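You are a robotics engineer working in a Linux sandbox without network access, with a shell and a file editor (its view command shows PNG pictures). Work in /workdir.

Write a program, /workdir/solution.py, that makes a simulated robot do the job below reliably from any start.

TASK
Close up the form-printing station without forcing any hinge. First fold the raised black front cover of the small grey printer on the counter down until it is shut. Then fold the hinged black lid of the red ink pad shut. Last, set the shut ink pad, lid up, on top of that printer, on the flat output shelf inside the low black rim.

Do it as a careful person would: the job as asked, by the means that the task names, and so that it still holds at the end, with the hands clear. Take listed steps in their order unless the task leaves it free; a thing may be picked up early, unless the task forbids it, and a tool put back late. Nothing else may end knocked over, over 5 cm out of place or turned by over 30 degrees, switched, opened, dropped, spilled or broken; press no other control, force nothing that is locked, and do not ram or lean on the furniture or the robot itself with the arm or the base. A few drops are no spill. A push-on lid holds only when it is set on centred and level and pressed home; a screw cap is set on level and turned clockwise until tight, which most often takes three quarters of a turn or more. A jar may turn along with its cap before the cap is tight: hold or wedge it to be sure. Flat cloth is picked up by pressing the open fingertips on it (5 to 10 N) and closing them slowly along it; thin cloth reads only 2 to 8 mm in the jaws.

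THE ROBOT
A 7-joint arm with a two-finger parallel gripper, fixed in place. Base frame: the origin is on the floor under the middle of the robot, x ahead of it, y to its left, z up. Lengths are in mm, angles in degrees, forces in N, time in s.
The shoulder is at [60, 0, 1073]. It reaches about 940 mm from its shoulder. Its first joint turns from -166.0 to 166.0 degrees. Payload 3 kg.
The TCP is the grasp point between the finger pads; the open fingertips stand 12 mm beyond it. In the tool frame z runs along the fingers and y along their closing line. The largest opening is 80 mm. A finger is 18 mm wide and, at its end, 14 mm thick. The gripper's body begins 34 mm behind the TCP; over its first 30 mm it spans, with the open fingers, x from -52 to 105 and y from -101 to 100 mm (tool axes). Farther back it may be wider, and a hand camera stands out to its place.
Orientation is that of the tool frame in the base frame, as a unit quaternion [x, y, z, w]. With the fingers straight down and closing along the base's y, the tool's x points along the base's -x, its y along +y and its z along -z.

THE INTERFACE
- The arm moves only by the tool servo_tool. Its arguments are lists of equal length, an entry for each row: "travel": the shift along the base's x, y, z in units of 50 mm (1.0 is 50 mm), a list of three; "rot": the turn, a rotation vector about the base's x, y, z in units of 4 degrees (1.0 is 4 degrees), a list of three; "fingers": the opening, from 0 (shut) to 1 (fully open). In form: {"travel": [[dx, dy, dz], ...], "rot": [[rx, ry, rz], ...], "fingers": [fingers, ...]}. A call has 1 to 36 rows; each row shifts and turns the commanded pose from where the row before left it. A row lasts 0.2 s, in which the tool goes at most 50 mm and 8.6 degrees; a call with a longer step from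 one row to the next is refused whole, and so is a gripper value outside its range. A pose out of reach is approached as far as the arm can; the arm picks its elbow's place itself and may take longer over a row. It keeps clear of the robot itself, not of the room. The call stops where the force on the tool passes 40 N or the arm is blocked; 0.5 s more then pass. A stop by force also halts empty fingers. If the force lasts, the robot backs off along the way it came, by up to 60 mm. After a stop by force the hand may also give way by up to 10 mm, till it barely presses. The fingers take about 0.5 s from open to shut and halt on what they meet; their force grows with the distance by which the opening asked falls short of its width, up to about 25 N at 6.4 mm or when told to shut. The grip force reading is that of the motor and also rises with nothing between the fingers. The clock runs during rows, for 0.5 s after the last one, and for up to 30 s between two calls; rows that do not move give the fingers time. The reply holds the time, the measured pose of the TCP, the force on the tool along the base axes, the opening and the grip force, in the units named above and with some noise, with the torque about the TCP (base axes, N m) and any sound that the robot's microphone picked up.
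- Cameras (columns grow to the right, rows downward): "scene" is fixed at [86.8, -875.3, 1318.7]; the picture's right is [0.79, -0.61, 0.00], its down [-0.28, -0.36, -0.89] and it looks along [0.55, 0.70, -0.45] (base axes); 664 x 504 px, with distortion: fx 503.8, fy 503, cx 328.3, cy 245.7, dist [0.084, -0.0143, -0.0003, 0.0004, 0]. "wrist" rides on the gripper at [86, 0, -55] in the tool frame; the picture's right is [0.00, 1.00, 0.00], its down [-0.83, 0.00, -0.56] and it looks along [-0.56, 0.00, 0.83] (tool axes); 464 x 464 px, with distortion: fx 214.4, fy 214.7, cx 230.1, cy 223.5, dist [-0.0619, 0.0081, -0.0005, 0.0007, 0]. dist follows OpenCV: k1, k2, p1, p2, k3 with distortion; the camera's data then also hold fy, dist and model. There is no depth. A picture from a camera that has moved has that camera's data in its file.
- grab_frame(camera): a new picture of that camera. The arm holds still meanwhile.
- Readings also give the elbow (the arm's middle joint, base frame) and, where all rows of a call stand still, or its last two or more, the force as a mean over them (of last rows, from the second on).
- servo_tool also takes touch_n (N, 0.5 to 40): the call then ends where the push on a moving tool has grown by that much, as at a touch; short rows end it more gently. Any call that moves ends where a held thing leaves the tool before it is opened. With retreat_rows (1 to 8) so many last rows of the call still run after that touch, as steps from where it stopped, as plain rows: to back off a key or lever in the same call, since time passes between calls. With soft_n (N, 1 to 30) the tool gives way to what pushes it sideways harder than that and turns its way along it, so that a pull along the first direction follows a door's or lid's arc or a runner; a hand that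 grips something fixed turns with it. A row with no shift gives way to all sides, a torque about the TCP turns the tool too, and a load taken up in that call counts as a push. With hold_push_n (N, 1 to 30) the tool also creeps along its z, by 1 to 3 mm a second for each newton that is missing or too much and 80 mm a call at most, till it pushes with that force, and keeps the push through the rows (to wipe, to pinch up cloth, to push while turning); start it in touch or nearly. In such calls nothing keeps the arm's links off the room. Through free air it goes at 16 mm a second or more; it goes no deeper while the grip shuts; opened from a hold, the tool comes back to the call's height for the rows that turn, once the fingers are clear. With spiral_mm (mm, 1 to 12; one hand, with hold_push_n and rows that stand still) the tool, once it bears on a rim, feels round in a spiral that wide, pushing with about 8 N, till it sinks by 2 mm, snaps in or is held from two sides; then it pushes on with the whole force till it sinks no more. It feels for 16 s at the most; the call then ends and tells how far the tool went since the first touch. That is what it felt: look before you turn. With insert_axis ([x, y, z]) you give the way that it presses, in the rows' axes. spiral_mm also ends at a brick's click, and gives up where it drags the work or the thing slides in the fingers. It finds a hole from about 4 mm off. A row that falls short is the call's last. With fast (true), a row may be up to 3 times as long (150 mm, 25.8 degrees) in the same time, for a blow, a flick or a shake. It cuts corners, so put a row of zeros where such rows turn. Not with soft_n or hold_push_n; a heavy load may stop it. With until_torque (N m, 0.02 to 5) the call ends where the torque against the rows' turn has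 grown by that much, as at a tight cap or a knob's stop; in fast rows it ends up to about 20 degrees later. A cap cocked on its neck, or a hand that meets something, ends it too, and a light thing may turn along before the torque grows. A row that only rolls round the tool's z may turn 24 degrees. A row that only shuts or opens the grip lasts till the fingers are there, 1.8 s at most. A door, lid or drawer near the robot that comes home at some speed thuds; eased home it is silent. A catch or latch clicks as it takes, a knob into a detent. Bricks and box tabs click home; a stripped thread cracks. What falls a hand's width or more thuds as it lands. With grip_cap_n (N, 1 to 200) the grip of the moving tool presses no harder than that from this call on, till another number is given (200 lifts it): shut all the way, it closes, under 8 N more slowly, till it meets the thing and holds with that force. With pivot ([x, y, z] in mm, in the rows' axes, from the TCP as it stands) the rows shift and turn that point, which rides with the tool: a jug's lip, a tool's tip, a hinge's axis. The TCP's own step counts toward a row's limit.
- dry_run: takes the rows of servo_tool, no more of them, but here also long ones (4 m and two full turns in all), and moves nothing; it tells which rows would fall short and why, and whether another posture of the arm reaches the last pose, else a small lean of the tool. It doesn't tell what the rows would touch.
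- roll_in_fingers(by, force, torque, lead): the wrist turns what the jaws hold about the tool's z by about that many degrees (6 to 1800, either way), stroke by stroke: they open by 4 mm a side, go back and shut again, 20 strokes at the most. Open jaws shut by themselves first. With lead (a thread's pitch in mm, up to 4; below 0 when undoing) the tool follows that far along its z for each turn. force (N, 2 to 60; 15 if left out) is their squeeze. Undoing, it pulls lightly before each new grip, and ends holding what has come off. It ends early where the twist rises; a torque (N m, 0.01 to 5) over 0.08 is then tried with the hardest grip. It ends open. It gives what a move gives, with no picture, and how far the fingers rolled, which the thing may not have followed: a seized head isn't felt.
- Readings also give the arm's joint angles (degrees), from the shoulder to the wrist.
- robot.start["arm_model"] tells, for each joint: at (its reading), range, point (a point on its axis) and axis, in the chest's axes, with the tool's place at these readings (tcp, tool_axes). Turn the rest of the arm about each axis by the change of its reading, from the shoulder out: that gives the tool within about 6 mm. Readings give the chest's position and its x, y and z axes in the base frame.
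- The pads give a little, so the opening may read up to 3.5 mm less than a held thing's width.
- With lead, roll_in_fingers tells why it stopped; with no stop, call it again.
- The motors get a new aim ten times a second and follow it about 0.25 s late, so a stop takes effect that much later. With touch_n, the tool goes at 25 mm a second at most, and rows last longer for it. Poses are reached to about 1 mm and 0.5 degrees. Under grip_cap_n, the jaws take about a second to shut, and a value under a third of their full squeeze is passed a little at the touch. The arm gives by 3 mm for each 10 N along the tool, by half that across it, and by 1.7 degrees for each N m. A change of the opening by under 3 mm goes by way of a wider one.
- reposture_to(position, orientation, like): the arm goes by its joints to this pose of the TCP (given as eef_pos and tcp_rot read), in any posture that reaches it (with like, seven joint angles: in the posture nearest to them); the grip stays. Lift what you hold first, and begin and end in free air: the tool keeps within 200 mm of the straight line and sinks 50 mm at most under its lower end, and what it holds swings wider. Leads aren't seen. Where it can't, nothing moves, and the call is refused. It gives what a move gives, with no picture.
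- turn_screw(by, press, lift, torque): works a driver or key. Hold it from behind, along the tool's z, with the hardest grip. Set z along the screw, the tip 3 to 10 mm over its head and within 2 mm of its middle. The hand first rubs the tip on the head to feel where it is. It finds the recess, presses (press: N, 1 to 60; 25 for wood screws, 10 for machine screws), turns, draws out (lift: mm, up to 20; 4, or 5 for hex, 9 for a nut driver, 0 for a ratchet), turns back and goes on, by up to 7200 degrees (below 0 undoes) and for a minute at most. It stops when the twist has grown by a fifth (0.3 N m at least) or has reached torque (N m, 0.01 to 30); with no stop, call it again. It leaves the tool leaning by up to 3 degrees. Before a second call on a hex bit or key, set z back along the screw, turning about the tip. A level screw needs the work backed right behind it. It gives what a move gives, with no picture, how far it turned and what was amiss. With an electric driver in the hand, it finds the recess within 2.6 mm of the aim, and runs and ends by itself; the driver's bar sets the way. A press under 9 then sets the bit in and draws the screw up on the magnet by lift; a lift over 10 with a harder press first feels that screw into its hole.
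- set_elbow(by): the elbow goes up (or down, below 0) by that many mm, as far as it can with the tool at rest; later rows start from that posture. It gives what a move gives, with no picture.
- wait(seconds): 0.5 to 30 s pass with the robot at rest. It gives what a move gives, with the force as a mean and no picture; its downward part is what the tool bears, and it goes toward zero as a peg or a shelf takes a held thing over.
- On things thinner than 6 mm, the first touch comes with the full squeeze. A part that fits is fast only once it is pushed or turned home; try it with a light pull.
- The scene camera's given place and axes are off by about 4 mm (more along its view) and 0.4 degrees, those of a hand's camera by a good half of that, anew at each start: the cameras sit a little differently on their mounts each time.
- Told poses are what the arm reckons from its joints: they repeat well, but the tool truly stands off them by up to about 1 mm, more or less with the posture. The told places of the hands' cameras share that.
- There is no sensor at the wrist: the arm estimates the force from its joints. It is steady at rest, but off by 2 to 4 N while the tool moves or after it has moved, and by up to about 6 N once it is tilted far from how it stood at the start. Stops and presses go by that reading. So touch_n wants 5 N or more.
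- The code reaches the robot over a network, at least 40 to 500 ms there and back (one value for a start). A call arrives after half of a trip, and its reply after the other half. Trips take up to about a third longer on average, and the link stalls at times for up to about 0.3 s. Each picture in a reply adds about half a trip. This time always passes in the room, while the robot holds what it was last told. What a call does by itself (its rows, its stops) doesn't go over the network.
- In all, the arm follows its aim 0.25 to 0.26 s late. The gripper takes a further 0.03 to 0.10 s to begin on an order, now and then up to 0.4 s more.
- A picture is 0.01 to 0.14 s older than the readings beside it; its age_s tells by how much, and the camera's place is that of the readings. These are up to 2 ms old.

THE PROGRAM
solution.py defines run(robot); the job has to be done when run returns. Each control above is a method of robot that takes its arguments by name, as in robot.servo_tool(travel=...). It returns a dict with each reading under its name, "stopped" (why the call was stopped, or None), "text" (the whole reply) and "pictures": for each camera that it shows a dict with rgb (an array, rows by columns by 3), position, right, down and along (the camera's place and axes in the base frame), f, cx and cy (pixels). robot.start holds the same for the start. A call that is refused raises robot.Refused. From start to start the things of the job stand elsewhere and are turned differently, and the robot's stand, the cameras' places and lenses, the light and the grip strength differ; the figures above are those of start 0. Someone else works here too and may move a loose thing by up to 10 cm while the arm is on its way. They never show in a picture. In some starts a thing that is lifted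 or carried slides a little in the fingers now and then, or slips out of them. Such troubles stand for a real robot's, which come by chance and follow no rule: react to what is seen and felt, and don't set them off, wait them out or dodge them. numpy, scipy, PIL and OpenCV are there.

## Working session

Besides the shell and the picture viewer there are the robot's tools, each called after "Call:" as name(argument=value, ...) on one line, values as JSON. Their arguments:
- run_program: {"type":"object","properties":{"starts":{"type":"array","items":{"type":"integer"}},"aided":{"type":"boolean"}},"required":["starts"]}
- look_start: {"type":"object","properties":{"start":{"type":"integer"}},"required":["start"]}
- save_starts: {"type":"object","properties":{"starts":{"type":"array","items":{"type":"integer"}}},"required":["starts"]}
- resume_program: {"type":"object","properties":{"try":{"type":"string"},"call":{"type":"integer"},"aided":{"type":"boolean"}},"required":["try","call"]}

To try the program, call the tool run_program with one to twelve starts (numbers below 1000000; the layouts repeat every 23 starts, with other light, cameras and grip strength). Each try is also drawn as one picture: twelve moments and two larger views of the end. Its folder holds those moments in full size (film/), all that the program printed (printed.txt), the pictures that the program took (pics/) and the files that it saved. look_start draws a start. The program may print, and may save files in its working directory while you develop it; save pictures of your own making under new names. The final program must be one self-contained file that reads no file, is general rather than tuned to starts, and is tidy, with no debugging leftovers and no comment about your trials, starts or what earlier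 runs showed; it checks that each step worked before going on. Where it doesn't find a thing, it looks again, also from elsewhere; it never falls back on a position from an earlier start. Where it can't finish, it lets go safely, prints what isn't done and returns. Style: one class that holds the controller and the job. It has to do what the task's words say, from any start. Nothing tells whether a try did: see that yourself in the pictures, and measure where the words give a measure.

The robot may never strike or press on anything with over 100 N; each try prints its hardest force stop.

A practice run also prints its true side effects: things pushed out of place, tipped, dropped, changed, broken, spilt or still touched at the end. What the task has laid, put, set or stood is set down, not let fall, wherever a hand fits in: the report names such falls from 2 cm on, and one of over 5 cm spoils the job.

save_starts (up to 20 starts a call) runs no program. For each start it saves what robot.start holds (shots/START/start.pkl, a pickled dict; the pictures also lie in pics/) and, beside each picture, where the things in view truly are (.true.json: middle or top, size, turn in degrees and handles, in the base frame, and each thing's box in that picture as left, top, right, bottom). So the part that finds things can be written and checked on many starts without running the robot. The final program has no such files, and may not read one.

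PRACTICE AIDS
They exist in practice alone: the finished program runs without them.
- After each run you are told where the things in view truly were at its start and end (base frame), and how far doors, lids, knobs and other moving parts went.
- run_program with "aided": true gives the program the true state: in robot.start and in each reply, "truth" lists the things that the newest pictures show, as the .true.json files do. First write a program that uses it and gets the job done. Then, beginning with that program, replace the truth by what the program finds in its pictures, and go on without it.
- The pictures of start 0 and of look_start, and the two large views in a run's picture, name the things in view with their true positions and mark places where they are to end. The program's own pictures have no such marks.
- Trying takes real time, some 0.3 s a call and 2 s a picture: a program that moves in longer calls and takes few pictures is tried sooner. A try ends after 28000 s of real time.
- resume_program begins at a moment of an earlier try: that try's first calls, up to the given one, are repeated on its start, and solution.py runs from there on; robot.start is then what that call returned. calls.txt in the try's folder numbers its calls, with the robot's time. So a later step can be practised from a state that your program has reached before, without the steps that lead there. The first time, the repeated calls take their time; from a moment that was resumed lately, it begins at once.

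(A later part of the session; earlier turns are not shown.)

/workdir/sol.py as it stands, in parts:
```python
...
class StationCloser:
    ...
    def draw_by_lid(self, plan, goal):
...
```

```bash
cd /workdir && sed -n 380,720p sol.py
```

```text
        lean = -ray[:2] / max(np.hypot(*ray[:2]), 1e-9) * np.degrees(np.arccos(-ray[2]))
        rotations = sorted((self.tool(spin, lean) @ self.turn(Y, 18) for spin in spins), key=self.roll_cost)
        poses = [(eye - rotation @ CAMERA, rotation) for rotation in rotations]
        room = self.clearance(poses, self.gap, self.movables())
        plan = self.first_workable((dict(poses=[pose]) for pose, free in zip(poses, room) if free > 18), self.gap)
        view = self.snap() if plan and not self.follow(plan["way"], rest=2) else None
        self.straighten_wrist()
        return view

    @staticmethod
    def project(view, points):
        seen = (points - view["place"]) @ view["axes"].T
        x, y = np.moveaxis(seen[..., :2] / np.maximum(seen[..., 2:], 1e-3), -1, 0).clip(-2, 2)
        k1, k2, p1, p2, k3 = view["dist"]
        r = x * x + y * y
        scale = 1 + r * (k1 + r * (k2 + r * k3))
        return np.stack([view["cx"] + view["f"] * (x * scale + 2 * p1 * x * y + p2 * (r + 2 * x * x)),
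                         view["cy"] + view["fy"] * (y * scale + 2 * p2 * x * y + p1 * (r + 2 * y * y))], -1)

    @staticmethod
    def sample(image, pixels):
        return map_coordinates(image, [pixels[..., 1], pixels[..., 0]], order=1, mode="nearest")

    def visible(self, view, points, screens=()):
        """Which points are in the picture and hidden neither by the hand nor by the given boxes."""
        pixels = self.project(view, points)
        seen = ((pixels > 2) & (pixels < np.array(view["light"].shape[::-1]) - 3)).all(-1)
        for middle, axes, half in [*view["hand"], *screens]:
            eye, ray = (view["place"] - middle) @ axes, (points - view["place"]) @ axes + 1e-9
            ends = np.stack([(-half - eye) / ray, (half - eye) / ray])
            enters, leaves = ends.min(0).max(-1), ends.max(0).min(-1)
            seen &= (enters > leaves) | (leaves < 0) | (enters > 1)
        return seen

    def scan(self, view, channel, area, step, yaws, rate):
        """Rate every place and heading in a level box, seen from above: (score, place, yaw), best first."""
        centre, _, half = area
        count = int((np.linalg.norm(half) + 70) / step)
        steps = np.arange(-count, count + 1) * step
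        offsets = np.stack([*np.meshgrid(steps, steps), np.zeros((len(steps),) * 2)], -1)
        seen = self.visible(view, centre + offsets)
        allowed = (seen & (abs(offsets) <= half).all(-1)).astype(np.uint8)
        if not allowed.any():
            return []
        plane = self.sample(view[channel], self.project(view, centre + offsets))
        plane[~seen] = np.median(plane[seen])
        found = []
        for yaw in yaws:
            warp = cv2.getRotationMatrix2D((count, count), float(yaw), 1)
            rating = rate(cv2.warpAffine(plane, warp, plane.shape, borderMode=cv2.BORDER_REPLICATE))
            _, score, _, (column, row) = cv2.minMaxLoc(rating, cv2.warpAffine(allowed, warp, plane.shape))
            found.append((score, centre + self.turn(UP, yaw) @ [column - count, row - count, 0] * step, float(yaw)))
        return sorted(found, key=lambda entry: -entry[0])

    def edges(self, view, boxes, screens=(), glossy=False):
        """The visible pieces of the boxes' joint outline: (points, outward directions in the picture, doubt).

        Doubt is what an edge counts that shows the wrong way round. Glossy boxes may be lighter than
        what lies behind them, and they also show the edges between their faces.
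        """
        points, normals, doubts = [np.zeros((0, 4, 3))], [np.zeros((0, 4, 2))], []
        for index, (middle, axes, half) in enumerate(boxes):
            eye = (view["place"] - middle) @ axes
            others = [*boxes[:index], *boxes[index + 1:]]
            for k, a, b in itertools.product(range(3), (-1, 1), (-1, 1)):
                i, j = (k + 1) % 3, (k + 2) % 3
                faces = int(a * eye[i] > half[i]) + int(b * eye[j] > half[j])
                if not 1 <= faces <= 1 + glossy or half[k] < 5:
                    continue
                count = 4 * int(np.clip(half[k] / 8, 1, 9))
                along = ((np.arange(count).reshape(-1, 4, 1) + 0.5) * 2 / count - 1) * half[k]
                edge = middle + a * half[i] * axes[:, i] + b * half[j] * axes[:, j] + along * axes[:, k]
                out = np.cross(axes[:, k], edge[0, 0] - view["place"])
                out *= np.sign(out @ (edge[0, 0] - middle)) / np.linalg.norm(out)
                beside = edge + 2 * out
                behind = 2 * beside - view["place"]
                edge = edge[(self.visible(view, beside, screens) & self.visible(view, behind, others)).all(1)]
                pixels = self.project(view, edge)
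                normal = (self.project(view, edge + axes[:, k]) - pixels)[..., ::-1] * [1, -1]
                normal *= np.sign((normal * (self.project(view, edge + out) - pixels)).sum(-1, keepdims=True))
                points.append(edge)
                normals.append(normal / (np.linalg.norm(normal, axis=-1, keepdims=True) + 1e-9))
                doubts += [faces / 2 if glossy else -1] * len(edge)
        return np.concatenate(points), np.concatenate(normals), np.array(doubts)

    def contrast(self, view, channel, points, normals, reach):
        """How much darker, or redder, the picture is just inside each piece of edge than just outside."""
        pixels = self.project(view, points)
        outside, inside = (self.sample(view[channel], pixels + side * reach * normals).mean(-1) for side in (1, -1))
        return outside - inside if channel == "light" else inside - outside

    def align(self, view, outlines, pivot, span, turn_span, least):
        """Shift and turn outlines, level, onto the picture's edges: (shift, turn, share that fits).

        The share is out of the pieces in sight, but out of no fewer than `least`.
        """
        doubts = np.hstack([outline[3] for outline in outlines])
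        outer = doubts < 1
        if outer.sum() < 4:
            return np.zeros(3), 0.0, 0.0
        moves = np.array(list(itertools.product(np.linspace(-1, 1, 7), repeat=3))) * [span, span, turn_span]
        pixel = np.linalg.norm(pivot - view["place"]) / view["f"]
        best = np.zeros(3)
        for scale in (1, 0.5, 0.25, 0.1, 0.04):
            trials = best + moves * scale
            turns = self.turn(-UP, trials[:, 2])[:, None]
            pivots = pivot + (trials * [1, 1, 0])[:, None, None]
            reach = max(1.3, 0.3 * span * scale / pixel)
            steps = np.hstack([self.contrast(view, channel, (points - pivot) @ turns + pivots, normals, reach)
                               for channel, points, normals, _ in outlines])
            index = np.tanh(np.maximum(steps, -doubts * steps)[:, outer] / 0.5).sum(1).argmax()
            best = trials[index]
        fitting = (steps[index] > 0.1) + np.maximum(doubts, 0) * (steps[index] < -0.2)
        return best * [1, 1, 0], best[2], float(fitting[outer].sum() / max(outer.sum(), least))

    # ------------------------------------------------------------------ finding things

    def calibrate_camera(self):
        """Find where the wrist camera really sits, by the edges of the open fingers' dark pads."""
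        view = self.view(self.robot.start["pictures"]["wrist"], mounted=False)
        position, rotation = self.pose()
        edges = np.array([np.linspace(*ends, 12) for ends in FINGER_EDGES]) + Y * self.reading["finger_gap"] / 2
        points = position + np.concatenate([edges * [1, -1, 1], edges]).reshape(-1, 1, 3) @ rotation.T
        outward = np.repeat([[[-1, 0]], [[1, 0]]], len(points) // 2, 0)
        moves = np.array(list(itertools.product(np.linspace(-1, 1, 9), repeat=3)))
        best = np.zeros(3)
        for span in (10, 5, 2.5, 1.2, 0.6):
            trials = best + span * moves
            steps = self.contrast(view, "light", points - trials[:, None, None], outward, max(1, span / 2))
            best = trials[np.tanh(steps / 0.5).sum(1).argmax()]
        self.mount = (view["place"] + best - position) @ rotation, view["axes"] @ rotation

    def fit_printer(self, view, origin, yaw, span):
        """Refine a guess at the station frame: (share of the marks that fits, origin, yaw)."""
        middle = np.array([-100, 0, SHELF_Z])
        for span in (span, 5):
            marks = self.placed([self.box(*corners) for corners in MARKS], origin, self.turn(UP, yaw))
            pivot = origin + self.turn(UP, yaw) @ middle
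            shift, turn, share = self.align(view, [("light", *self.edges(view, marks))], pivot, span, span / 4, 44)
            yaw += turn
            origin = pivot + shift - self.turn(UP, yaw) @ middle
        return share, origin, yaw

    def spot_printer(self, view, radius):
        """Search for the long dark slot in a plain light top, with the dark front beside it."""
        def rate(plane):
            groove = np.minimum(np.roll(plane, 2, 1), np.roll(plane, -2, 1)) - plane
            slot = cv2.blur(cv2.dilate(groove, np.ones((1, 3))).clip(0, 0.2), (1, 77)) / 0.2
            shade = cv2.blur(plane, (11, 61))
            front = (np.roll(shade, -9, 1) - np.roll(shade, -30, 1)).clip(0, 0.5) / 0.5
            rough = cv2.blur(abs(plane - np.roll(plane, 1, 1)).clip(0, 0.2), (5, 51)) / 0.2
            return slot * front - np.roll(rough, 6, 1) - np.roll(rough, -6, 1)

        base = -self.axes.T @ self.origin
        area = self.box((-radius, -radius, SHELF_Z), (radius, radius, SHELF_Z))
        slots = [(slot, yaw) for _, slot, yaw in self.scan(view, "light", area, 4, range(0, 360, 3), rate)
                 if (slot - base) @ self.turn(UP, yaw)[:, 1] > 300 and np.hypot(*(slot - base)[:2]) < 1050]
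        fits = [self.fit_printer(view, slot - self.turn(UP, yaw) @ [-75, along, SHELF_Z], yaw, 20)
                for slot, yaw in slots[:3] for along in (-60, -30, 0, 30, 60)]
        return max(fits, key=lambda fit: fit[0], default=(0, None, None))

    def set_frame(self, origin, yaw):
        """Take a pose given in the present frame as the station frame."""
        self.origin, self.axes = self.origin + self.axes @ origin, self.axes @ self.turn(UP, yaw)
        cover = self.cover()
        front = self.placed([self.box((-8, -179, -60), (100, 200, -1))], cover["hinge"], cover["axes"])
        self.surfaces = [self.box(*corners) for corners in SURFACES] + front
        self.obstacles = [self.box(*corners) for corners in OBSTACLES]

    def overviews(self):
        """The start's pictures, then pictures from high up, outward from where the scene camera looks."""
        scene = self.robot.start["pictures"]["scene"]
        yield from [self.view(self.robot.start["pictures"]["wrist"]), self.view(scene, mounted=False)]
        aim = scene["position"] + scene["along"] * (850 - scene["position"][2]) / scene["along"][2]
        for aside in (0, 40, -40, 80, -80):
            heading = np.degrees(np.arctan2(aim[1], aim[0])) + aside
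            out = self.turn(UP, heading) @ X
            view = self.look(750 * out + 850 * UP, 450 * out + 1280 * UP, [heading + 180])
            if view:
                yield view

    def find_station(self):
        self.calibrate_camera()
        for overview in self.overviews():
            share, origin, yaw = self.spot_printer(overview, 1000)
            if share < 0.6:
                continue
            self.set_frame(origin, yaw)
            self.set_gap(0)
            for eye in ([-20, -200, 1180], [-70, -260, 1170]):
                view = self.look(np.array([-20, -70, SHELF_Z]), np.array(eye, float), [-90])
                if not view:
                    continue
                share, origin, yaw = self.spot_printer(view, 220)
                if share > 0.75 and np.linalg.norm(origin) < 120:
                    self.set_frame(origin, yaw)
                    return
            self.origin, self.axes = np.zeros(3), np.eye(3)
            self.surfaces, self.obstacles = [], []
        raise RuntimeError("the printer wasn't found")

    def lid_angle(self, views, pad, angles):
        """The angle at which the lid's edges stand out most in these views: (their strength, that angle).

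        It counts against an angle if the lid would hide red that is seen, or would stick in something.
        """
        def strength(view, angle):
            *base, lid = self.pad_boxes(dict(pad, angle=angle))
            points, normals, doubts = self.edges(view, [lid], base + self.screens(), True)
            steps = self.contrast(view, "light", points, normals, 1.5)
            inner = self.skin([(*lid[:2], 0.8 * lid[2])], 15)
            red = self.sample(view["red"], self.project(view, inner)) > 0.4
            return (np.tanh(np.maximum(steps, -doubts * steps) / 0.25) - 0.3).sum() - 30 * red.mean()

        overlaps = np.maximum(-6 - self.lid_room(pad, angles), 0)
        return max((sum(strength(view, angle) for view in views) - 3 * overlap, float(angle))
                   for angle, overlap in zip(angles, overlaps))

    def fit_pad(self, view, pad, span, by_lid=False):
        """Refine a guess at the ink pad's place; `share` tells how much of its outline the picture shows."""
        for span in (span, 3):
            *base, lid = self.pad_boxes(pad)
            outlines = [("red", *self.edges(view, base[:1], [lid, *self.screens()]))]
            if by_lid or not base:
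                outlines.append(("light", *self.edges(view, [*base[1:], lid], self.screens(), True)))
            shift, turn, share = self.align(view, outlines, pad["foot"], span, 0.8 * span, 15)
            pad = dict(pad, foot=pad["foot"] + shift, yaw=pad["yaw"] + turn, share=share)
        return pad

    def spot_pad(self, view, area, other_views=()):
        """Search a level area for the open pad's red felt, or else for the shut pad's oblong top."""
        def red(plane):
            return cv2.blur(plane, (51, 31))

        def oblong(plane):
            sides = []
            for axis, half, length in ((0, 18, (45, 1)), (1, 27, (1, 29))):
                step = cv2.blur(np.roll(plane, 2, axis) - np.roll(plane, -2, axis), length)
                sides += [np.roll(np.tanh(np.maximum(way * step, -0.4 * way * step) / 0.3), way * half, axis)
                          for way in (1, -1)]
            rough = cv2.blur(abs(cv2.Laplacian(plane, -1)), (47, 29))
            return np.mean(sides, 0) + np.min(sides, 0) - 10 * rough

        middle, axes, half = self.box(*area)
        fits = []
        for score, felt, yaw in self.scan(view, "red", (middle + 10 * UP, axes, half), 2, range(0, 180, 4), red)[:1]:
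            for side in (0, 180) if score > 0.08 else ():
                pad = dict(foot=felt - 10 * UP, yaw=yaw + side, angle=90)
                for span, angles in ((14, np.arange(8, 160, 3)), (6, np.arange(8, 160, 2)), (3, None)):
                    pad = self.fit_pad(view, pad, span)
                    angles = pad["angle"] + np.arange(-3, 3.1, 0.5) if angles is None else angles
                    strength, pad["angle"] = self.lid_angle([view, *other_views], pad, angles)
                fits.append((strength + 20 * pad["share"], self.fit_pad(view, pad, 3, by_lid=True)))
        if not fits:
            tops = self.scan(view, "light", (middle + 16 * UP, axes, half), 2, range(0, 180, 4), oblong)
            for _, top, yaw in tops[:3]:
                pad = self.fit_pad(view, dict(foot=top - 16 * UP, yaw=yaw, angle=0), 6)
                fits.append((pad["share"], pad))
        return max(fits, key=lambda fit: fit[0])[1] if fits else None

    def find_pad(self, skip=0):
        """Look for the ink pad from above, and from other sides until its outline is plain.

        The first `skip` viewpoints are left for last. An open lid is always looked at from two places.
        A shut pad looks alike from both sides, so its hinge is taken to have stayed on the side where it was.
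        """
        areas = (FREE_COUNTER, PRINTER_TOP) if self.pose()[0][0] > 0 else (PRINTER_TOP, FREE_COUNTER)
        viewpoints = np.roll(list(zip(COUNTER_EYES, PRINTER_EYES)), -skip, 0)
        for eyes, area in itertools.product(viewpoints, areas):
            around = self.box(*area)[0]
            view = self.look(around, around + eyes[int(area == PRINTER_TOP)])
            pad = view and self.spot_pad(view, area)
            if pad and pad["angle"] > 0:
                looks = (self.look(pad["foot"] + 35 * UP, pad["foot"] + eye) for eye in np.roll(LID_EYES, -skip, 0))
                pad = self.spot_pad(view, area, list(itertools.islice(filter(None, looks), 1)))
            if pad and pad["share"] > 0.7:
                if self.pad and pad["angle"] == 0:
                    pad["yaw"] = self.pad["yaw"] + self.skew(pad["yaw"] - self.pad["yaw"])
                self.pad = pad
                self.raise_elbow()
                return pad
        raise RuntimeError("the ink pad isn't to be seen")

    def apart(self, pad, other):
        return np.linalg.norm(pad["foot"] - other["foot"]) + abs(self.skew(pad["yaw"] - other["yaw"]))

    def pad_stayed(self, tolerance):
        """Look once more from close by, in case the pad was moved while the arm came.

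        The look is held to less where it has raised a false alarm about the same place before.
        """
        pad = self.fit_pad(self.snap(), self.pad, 8, by_lid=True)
        alarms = sum(self.apart(self.pad, doubted) < 4 and abs(self.pad["angle"] - doubted["angle"]) < 6
                     for doubted in self.doubted)
        if pad["share"] > 0.5 - 0.17 * alarms and self.apart(pad, self.pad) < tolerance + 4 * alarms:
            return self.pad if alarms else pad
        self.doubted.append(self.pad)
        return None

    # ------------------------------------------------------------------ folding a flap

    def fingertip_on(self, flap, angle, radius, offset, rotations):
        """Poses at which the shut fingers rest on a flap's outer face, their tip coming this near the hinge."""
        axes = flap["axes"] @ self.turn(-Y, angle)
        length, _, face = flap["panel"][0] + flap["panel"][2]
        frames = np.transpose(rotations, (0, 2, 1)) @ axes
        points = self.skin(self.finger_boxes(0), 6)
        outward = radius - (points[points[:, 2] > 11] @ frames)[..., 0].min(1)
        points = points @ frames
        depth = np.where(points[..., 0] + outward[:, None] < length + 1, -points[..., 2], -np.inf).max(1)
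        local = np.column_stack([outward, offset - 10 * frames[:, 2, 1], face + depth])
        return list(zip(flap["hinge"] + local @ axes.T, rotations))

    def fold_options(self, flap, angles, radii, offsets, others):
        """Ways to get behind a flap and push it through `angles`, the roomiest and plainest first."""
        leans = np.array([(0, 0)] + [size * self.turn(UP, toward)[:2, 0] for size in (12, 24, 35, 45)
                                     for toward in range(0, 360, 45)])
        spins = np.arange(0, 360, 15)
        rotations = np.array([self.tool(spin, lean) for spin in spins for lean in leans])
        behind = (flap["axes"] @ self.turn(-Y, angles[0]))[:, 2]
        above = UP - 1.2 * min(0, behind @ UP + 0.3) * behind

        def room(poses, angle, shift=0):
            poses = [(position + shift, rotation) for position, rotation in poses]
            return self.clearance(poses, 0, [*others, self.flap_box(flap, angle)], touching=True)

        def entry_room(poses, margin):
            return np.min([room(poses, angles[0], margin * behind + rise * above) for rise in (0, 30)], 0)

        ranked = []
        for offset, dislike in offsets:
            first, last = (self.fingertip_on(flap, angles[end], radii[end], offset, rotations) for end in (0, -1))
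            glancing = np.clip(0.75 + rotations[:, :, 2] @ flap["axes"][:, 2], 0, None)
            values = np.minimum([entry_room(first, 9), room(last, 0)], 16) - [0 * glancing, 20 * glancing]
            values = values.reshape(2, len(spins), -1) - 0.12 * np.hypot(*leans.T)
            for spin, worth, choice in zip(spins, values.max(2).T, values.argmax(2).T):
                worth = min(worth) + 0.3 * max(worth) - dislike - self.roll_cost(self.tool(spin))
                ranked.append((worth, offset, spin, leans[choice]))
        for _, offset, spin, ends in sorted(ranked, key=lambda entry: -entry[0]):
            arc = [self.fingertip_on(flap, angle, radius, offset, self.tool(spin, lean)[None])[0]
                   for angle, radius, lean in zip(angles, radii, np.linspace(*ends, len(angles)))]
```

```bash
cd /workdir && sed -n 720,1100p sol.py
```

```text
                   for angle, radius, lean in zip(angles, radii, np.linspace(*ends, len(angles)))]
            spare, margin = max((min(entry_room(arc[:1], margin)[0], margin), margin) for margin in range(4, 15, 2))
            spare = min(spare, *(room([pose], angle)[0] for pose, angle in zip(arc, angles)))
            if spare > 3.5:
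                entry = [(arc[0][0] + margin * behind + rise * above, arc[0][1]) for rise in (30, 0)]
                yield dict(poses=entry + arc, room=spare)

    def fold(self, flap, plan, slack, still_there=lambda: True):
        """Get behind the flap, push it along its arc and ease it home; true if it stops as a shut flap does."""
        hover, entry, *arc, shut = plan["poses"]
        if self.follow(plan["way"], rest=2) or not still_there():
            return False
        if self.move(entry, 5, touch_n=8) or not still_there():
            self.move(hover, 10)
            return False
        off_face = flap["axes"][:, 2]
        home = False
        if not self.follow(self.chain([entry, *arc, (shut[0] + 5 * off_face, shut[1])], 5), touch_n=9):
            touched = self.move((shut[0] - 7 * off_face, shut[1]), 0.4, rest=0, touch_n=5)
            home = bool(touched) and (self.pose()[0] - shut[0]) @ off_face < slack
        self.shift(25 * off_face - 25 * self.pose()[1][:, 2], 12)
        return home

    def shut_cover(self):
        cover = self.cover()
        self.set_gap(0)
        angles = np.linspace(108, 0, 13)
        for _ in range(3):
            self.cover_angle = 100
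            options = self.fold_options(cover, angles, np.linspace(68, 58, 13), [(-110, 0)], [self.box(*PAD_ROOM)])
            plan = self.first_workable(options, 0)
            if plan and self.fold(cover, plan, 4):
                self.cover_angle = 0
                return
        raise RuntimeError("the printer's cover wouldn't shut")

    def lid_options(self, pad):
        """Ways to fold the pad's lid; in the later ones, the fingertip reaches less far behind it.

        There are none where the lid would strike something, if the push also shifts the pad a little.
        """
        angles = np.linspace(pad["angle"], 0, 13)
        pushed = dict(pad, foot=pad["foot"] + 10 * self.lid(pad)["axes"][:, 0])
        if min(self.lid_room(place, angles[angles < 70]).min() for place in (pad, pushed)) < 2:
            return
        for radii in ((46, 48, 62), (46, 52, 66)):
            yield from self.fold_options(self.lid(pad), angles, np.interp(angles, [0, 35, 75], radii),
                                         [(0, 0), (-30, 4), (30, 4)], self.cover_boxes())

    def shut_lid(self):
        """Fold the lid until the pad is seen to be shut; with no room behind the lid, draw the pad out first."""
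        pad = self.find_pad()
        for attempt in range(1, 9):
            if pad["angle"] == 0:
                break
            self.set_gap(0)
            plan = self.first_workable(self.lid_options(pad), 0)
            if not plan:
                self.slide_pad(pad)
            elif self.fold(self.lid(pad), plan, 2, lambda: self.pad_stayed(max(5, plan["room"] - 3))):
                self.pad = dict(pad, angle=0)
            pad = self.find_pad(skip=attempt if self.pad["angle"] else 0)
        if pad["angle"] > 0:
            raise RuntimeError("the ink pad's lid wouldn't shut")

    # ------------------------------------------------------------------ shelving the pad

    def grips(self, yaw):
        """Grips across the pad's middle, in its own frame, that can set it on the shelf with this heading.

        Those are liked best that keep the hand upright and out of the paper stack's way.
        """
        grips = []
        for side, tilt, y in itertools.product((0, 180), range(-40, 41, 5), (0, -25, -48)):
            rotation = self.tool(side) @ self.turn(Y, tilt)
            position = UP * (1 + 12 * abs(rotation[2, 2]) + 8.5 * abs(rotation[2, 0]))
            release = (np.array([-127, y, SHELF_Z]) + position, self.turn(UP, yaw) @ rotation)
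            if self.stretch(release) < WRIST_REACH and self.clearance([release], OPEN, [], touching=True)[0] > 1:
                dislike = 0.1 * abs(tilt) + 0.04 * abs(y) + 0.06 * max((self.hand_points @ release[1][1]).max(), 55)
                grips.append(dict(position=position, rotation=rotation, release=release, dislike=dislike))
        return grips

    def grasps(self, grips, pad):
        """The grips as poses on this pad, with their room and worth, best first."""
        axes = self.turn(UP, pad["yaw"])
        poses = [(pad["foot"] + axes @ grip["position"], axes @ grip["rotation"]) for grip in grips]
        rooms = self.clearance(poses, OPEN, self.cover_boxes(), touching=True)
        return sorted((dict(grip, poses=[self.backed(pose, 45), pose], room=room, worth=min(room, 12) - grip["dislike"])
                       for grip, pose, room in zip(grips, poses, rooms)), key=lambda grasp: -grasp["worth"])

    def pad_in_hand(self, grip):
        body = (UP * PAD_HALF[2] - grip["position"], np.eye(3), PAD_HALF)
        return self.placed([body], np.zeros(3), grip["rotation"].T)

    def plan_carry(self, joints, start, goal, held):
        """Rows that lift the pad, turn it while low, raise it well inside the counter's edge and bring it over."""
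        between = []
        if start[0][2] < SHELF_Z:
            for y in range(-95, -150, -5):
                shaft = [(np.array([ROOMY_PLACE[0], y, end[0][2]]) + LIFT, goal[1]) for end in (start, goal)]
                if self.clearance(self.line(*shaft, 20), OPEN, [], held=held).min() > 10:
                    break
            between = [*shaft, (goal[0] + LIFT + 60 * X, goal[1])]
        stops = [(start[0] + LIFT, start[1]), *between, (goal[0] + HOVER, goal[1])]
        path = self.line((start[0] + HOVER, start[1]), stops[0], 12) + stops[:1]
        joints = self.rehearse(joints, path)
        for first, last in zip(stops, stops[1:]):
            way = joints is not None and self.route(joints, first, last, OPEN, held)
            if not way:
                return None
            path, joints = path + way[0], way[1]
        return path if self.rehearse(joints, [goal]) is not None else None

    def plan_grasp(self, pad, yaw, least_room):
        """The best grasp from which the pad has a short way to the shelf, well inside the counter's edge."""
        best = None
        for grasp in [grasp for grasp in self.grasps(self.grips(yaw), pad) if grasp["room"] > least_room]:
            if best and best["worth"] > grasp["worth"] - 0.5:
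                break
            hover, pose = grasp["poses"]
            way = self.route(self.joints(), self.pose(), hover, OPEN)
            joints = way and self.rehearse(way[1], self.line(hover, pose, 25))
            carry = joints is not None and self.plan_carry(joints, pose, grasp["release"], self.pad_in_hand(grasp))
            if carry:
                overhang = sum(max(COUNTER_EDGE + 50 - row[0][1], 0) for row in carry)
                worth = grasp["worth"] - 0.008 * overhang - 0.08 * max(len(carry) - 50, 0)
                if not best or worth > best["worth"]:
                    best = dict(grasp, way=way[0], carry=carry, worth=worth)
        return best

    def slide_options(self, pad, goal, gap):
        """Ways to press the fingertips on the pad and to slide it to the goal, the roomiest and plainest first."""
        (middle, axes, half), *parts = self.pad_boxes(pad)
        if gap:
            spots, rotations = [(0, 0)], [self.tool(pad["yaw"] + side) for side in (-90, 90)]
        else:
            spots = list(itertools.product((-40, -20, 0, 20, 40), (-24, -12, 0, 12, 24)))
            rotations = [self.tool(spin, lean) for spin in range(0, 360, 15)
                         for lean in itertools.product((0, 15, 30), (0, -12, -24, -35))]
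        tips = self.skin(self.finger_boxes(gap), 30)
        presses, dislikes = [], []
        for rotation in rotations:
            points = tips @ rotation.T
            lowest = points[points[:, 2] < points[:, 2].min() + 1].mean(0)
            dislike = 0.15 * np.degrees(np.arccos(-rotation[2, 2].clip(-1, 1))) + self.roll_cost(rotation)
            presses += [(middle + axes @ [*spot, half[2]] - lowest, rotation) for spot in spots]
            dislikes += [dislike + 0.15 * np.hypot(*spot) for spot in spots]
        rooms = self.clearance(presses, gap, self.cover_boxes() + parts[1:])
        for index in np.argsort(np.where(rooms > 3, dislikes - 1.5 * rooms, np.inf))[:(rooms > 3).sum()]:
            press = position, rotation = presses[index]
            end = (position + goal["foot"] - pad["foot"], self.turn(UP, goal["yaw"] - pad["yaw"]) @ rotation)
            hover = (position + 25 * UP, rotation)
            if min(self.clearance([hover], gap, self.movables())[0],
                   self.clearance(self.line(press, end, 25), gap, self.cover_boxes()).min()) > 3:
                yield dict(poses=[hover, press, end])

    def pinch_options(self, pad, foot):
        """Ways to take the open lid by its rim and to draw the pad to `foot`, the roomiest and plainest first."""
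        lid = self.lid(pad)
        outward, along, face = (lid["axes"] @ self.turn(-Y, pad["angle"])).T
        options = []
        for side, tilt, offset in itertools.product((1, -1), range(-45, 46, 15), (-40, -20, 0, 20, 40)):
            rotation = np.column_stack([-side * along, side * face, -outward]) @ self.turn(Y, tilt)
            pinch = (lid["hinge"] + 67 * outward + offset * along + 4 * face, rotation)
            stops = [self.backed(pinch, 35), pinch, (pinch[0] + foot - pad["foot"], rotation)]
            room = min(self.clearance(stops[:2], PINCH, self.movables(), touching=True).min(),
                       self.clearance(self.chain(stops, 25), PINCH, self.cover_boxes()).min())
            if room > 3:
                options.append(dict(poses=stops, worth=min(room, 14) - 0.05 * abs(offset) - self.roll_cost(rotation)))
        return sorted(options, key=lambda option: -option["worth"])

    def draw_by_lid(self, plan, goal):
        _, pinch, end = plan["poses"]
        self.set_gap(PINCH)
        if self.follow(plan["way"], rest=2) or not self.pad_stayed(7):
            return
        if not self.move(pinch, 5, touch_n=8):
            self.set_gap(0)
            if self.reading["finger_gap"] > 3 and not self.move(end, 5, touch_n=12):
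                self.pad = goal
            self.set_gap(PINCH)
        self.move(self.backed(self.pose(), 35), 12)

    def press(self, pose):
        """Lower the fingertips until they bear lightly on the pad; true if they do so near this pose."""
        early = self.move((pose[0] + 4 * UP, pose[1]), 5, touch_n=8)
        return not early and bool(self.shift(-10 * UP, 0.8, rest=0, touch_n=5))

    def slide_pad(self, pad):
        """Try to slide the pad to where the hand has room around it.

        Fingertips set apart also turn it square; on the counter, its hinge had best go away from the robot.
        """
        if pad["foot"][2] > COUNTER_Z:
            foot, skews = np.array([-105, -40, SHELF_Z]), [self.skew(pad["yaw"] - 90)]
        else:
            off = (pad["yaw"] - ROOMY_YAW + 180) % 360 - 180
            foot, skews = ROOMY_PLACE, [np.clip(off, -107, 107), self.skew(off)]
        plan = pad["angle"] > 0 and self.first_workable(self.pinch_options(pad, foot), PINCH)
        if plan:
            self.draw_by_lid(plan, dict(pad, foot=foot))
            return
        for gap, skew in [*((70, skew) for skew in skews), (0, 0)]:
            goal = dict(pad, foot=foot, yaw=pad["yaw"] + TWIST_SLIP * (np.clip(skew, -4, 4) - skew))
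            plan = self.first_workable(self.slide_options(pad, goal, gap), gap)
            if plan:
                break
        else:
            return
        self.set_gap(gap)
        if self.follow(plan["way"], rest=2) or not self.pad_stayed(6 if gap else 10):
            return
        _, press, end = plan["poses"]
        if self.press(press):
            self.move((self.pose()[0] + end[0] - press[0], end[1]), 6, hold_push_n=7, insert_axis=[0, 0, -1])
            self.pad = goal
        self.shift(35 * UP, 12)

    def holding(self):
        return abs(self.reading["finger_gap"] - 2 * PAD_HALF[1]) < 5

    def take(self, grasp):
        """Bring the open fingers down on both sides of the pad and shut them; true if they hold it."""
        self.set_gap(OPEN)
        pad = not self.follow(grasp["way"], rest=2) and self.pad_stayed(8)
        if not pad:
            return False
        axes = self.turn(UP, pad["yaw"])
        pose = (pad["foot"] + axes @ grasp["position"], axes @ grasp["rotation"])
        self.move(self.backed(pose, 26), 10)
        self.move(pose, 3, touch_n=7)
        if self.pose()[0][2] - pose[0][2] < 3:
            self.set_gap(0)
            if self.holding():
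                return True
            self.set_gap(OPEN)
        self.move(self.backed(self.pose(), 45), 12)
        return False

    def carry(self, path):
        """Carry the pad along a path, and put it back if the arm is stopped; true if the pad arrives."""
        start = self.pose()
        if self.follow(path, rest=2) and self.holding():
            reached = np.argmin([np.linalg.norm(row[0] - self.pose()[0]) for row in path])
            self.follow(path[reached::-1])
            self.set_down(start)
        turned = self.pose()[1] @ start[1].T
        self.pad["yaw"] += np.degrees(np.arctan2(turned[1, 0], turned[0, 0]))
        return self.holding()

    def set_down(self, pose):
        """Lower the pad till it is borne, let go and press its lid home; true if it didn't slip out on the way down.

        A light grip lets a pad that has tipped in the fingers settle flat.
        """
        position, rotation = pose
        self.move((position - 6 * UP, rotation), 1, rest=0, touch_n=5, grip_cap_n=8)
        gently = self.holding() or self.pose()[0][2] < position[2] + 10
        self.pad["foot"] = position * [1, 1, 0] + UP * (SHELF_Z if position[2] > SHELF_Z else COUNTER_Z)
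        self.set_gap(OPEN)
        self.shift(50 * UP, 8, grip_cap_n=200)
        if gently:
            self.set_gap(0)
            self.press((self.pose()[0] * [1, 1, 0] + (position[2] + 15) * UP, rotation))
            self.shift(35 * UP, 12)
        return gently

    def on_shelf(self, pad):
        corners = self.skin(self.pad_boxes(pad), 200)[:, :2]
        return pad["angle"] == 0 and (corners > SHELF_LOW).all() and (corners < SHELF_HIGH).all()

    def choose_grasp(self, pad, least_room):
        """On the printer, the pad is turned the least. From the counter it goes hinge first if it can.

        Should its tray then sag out of the grip, the printer's edge folds it up again.
        """
        if pad["foot"][2] > COUNTER_Z:
            return self.plan_grasp(pad, pad["yaw"] - self.skew(pad["yaw"] - 90), least_room)
        return self.plan_grasp(pad, 90, least_room) or least_room < 3 and self.plan_grasp(pad, -90, least_room)

    def shelve_pad(self):
        least_room, set_gently = 8, False
        for _ in range(12):
            if self.pad["angle"] > 0:
                self.shut_lid()
            if set_gently and self.on_shelf(self.pad):
                return
            grasp = self.choose_grasp(self.pad, least_room)
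            if not grasp:
                self.slide_pad(self.pad)
                least_room = max(least_room - 2, 1)
            elif self.take(grasp):
                set_gently = self.carry(grasp["carry"]) and self.set_down(grasp["release"])
                self.lost_hold |= not set_gently
            self.find_pad()
        raise RuntimeError("the ink pad wouldn't be brought inside the rim")

    # ------------------------------------------------------------------ the job

    def let_go(self):
        """Lower a pad that is still in the hand onto what is under it, and back off."""
        if self.gap == 0 and self.holding():
            self.shift(-300 * UP, 5, touch_n=7)
            self.set_gap(OPEN)
            self.move(self.backed(self.pose(), 45), 12)

    def work(self):
        steps = [("find the printer", self.find_station), ("shut the printer's cover", self.shut_cover),
                 ("shut the ink pad", self.shut_lid), ("set the ink pad on the shelf", self.shelve_pad)]
        for index, (_, step) in enumerate(steps):
            try:
                step()
            except (RuntimeError, self.robot.Refused) as trouble:
                print(f"Stopped: {trouble}. Not done: {'; '.join(name for name, _ in steps[index:])}.")
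                self.let_go()
                return
        print("Done: the cover and the ink pad are shut, and the pad lies on the output shelf.")
        if self.lost_hold:
            print("The pad left the fingers on the way and looks alike either way up: check that its lid is on top.")


def run(robot):
    StationCloser(robot).work()
```

```bash
cd /workdir && python3 - <<'E'
s=open('sol.py').read()
old='''    def draw_by_lid(self, plan, goal):
        _, pinch, end'''
new='''    def draw_by_lid(self, plan, goal):
        """Pinch the open lid, draw the pad along the counter by it and let go."""
        _, pinch, end'''
assert s.count(old)==1
s=s.replace(old,new)
open('sol.py','w').write(s)
import re,ast
print('long',[i+1 for i,l in enumerate(s.split('\n')) if len(l)>120])
t=ast.parse(s)
names=[]
for n in t.body:
    if isinstance(n,ast.Assign):
        for x in ast.walk(n.targets[0]):
            if isinstance(x,ast.Name): names.append(x.id)
    if isinstance(n,ast.ClassDef):
        names+= [m.name for m in n.body if isinstance(m,ast.FunctionDef)]
print('unused',[n for n in names if len(re.findall(r'\b'+n+r'\b',s))<2])
E
python3 -m pyflakes sol.py 2>&1 | head; cp sol.py sol_v8.py; cp sol.py solution.py; cmp sol.py solution.py && echo same
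```

```text
long []
unused ['__init__']
python3.13: No module named pyflakes
same
```

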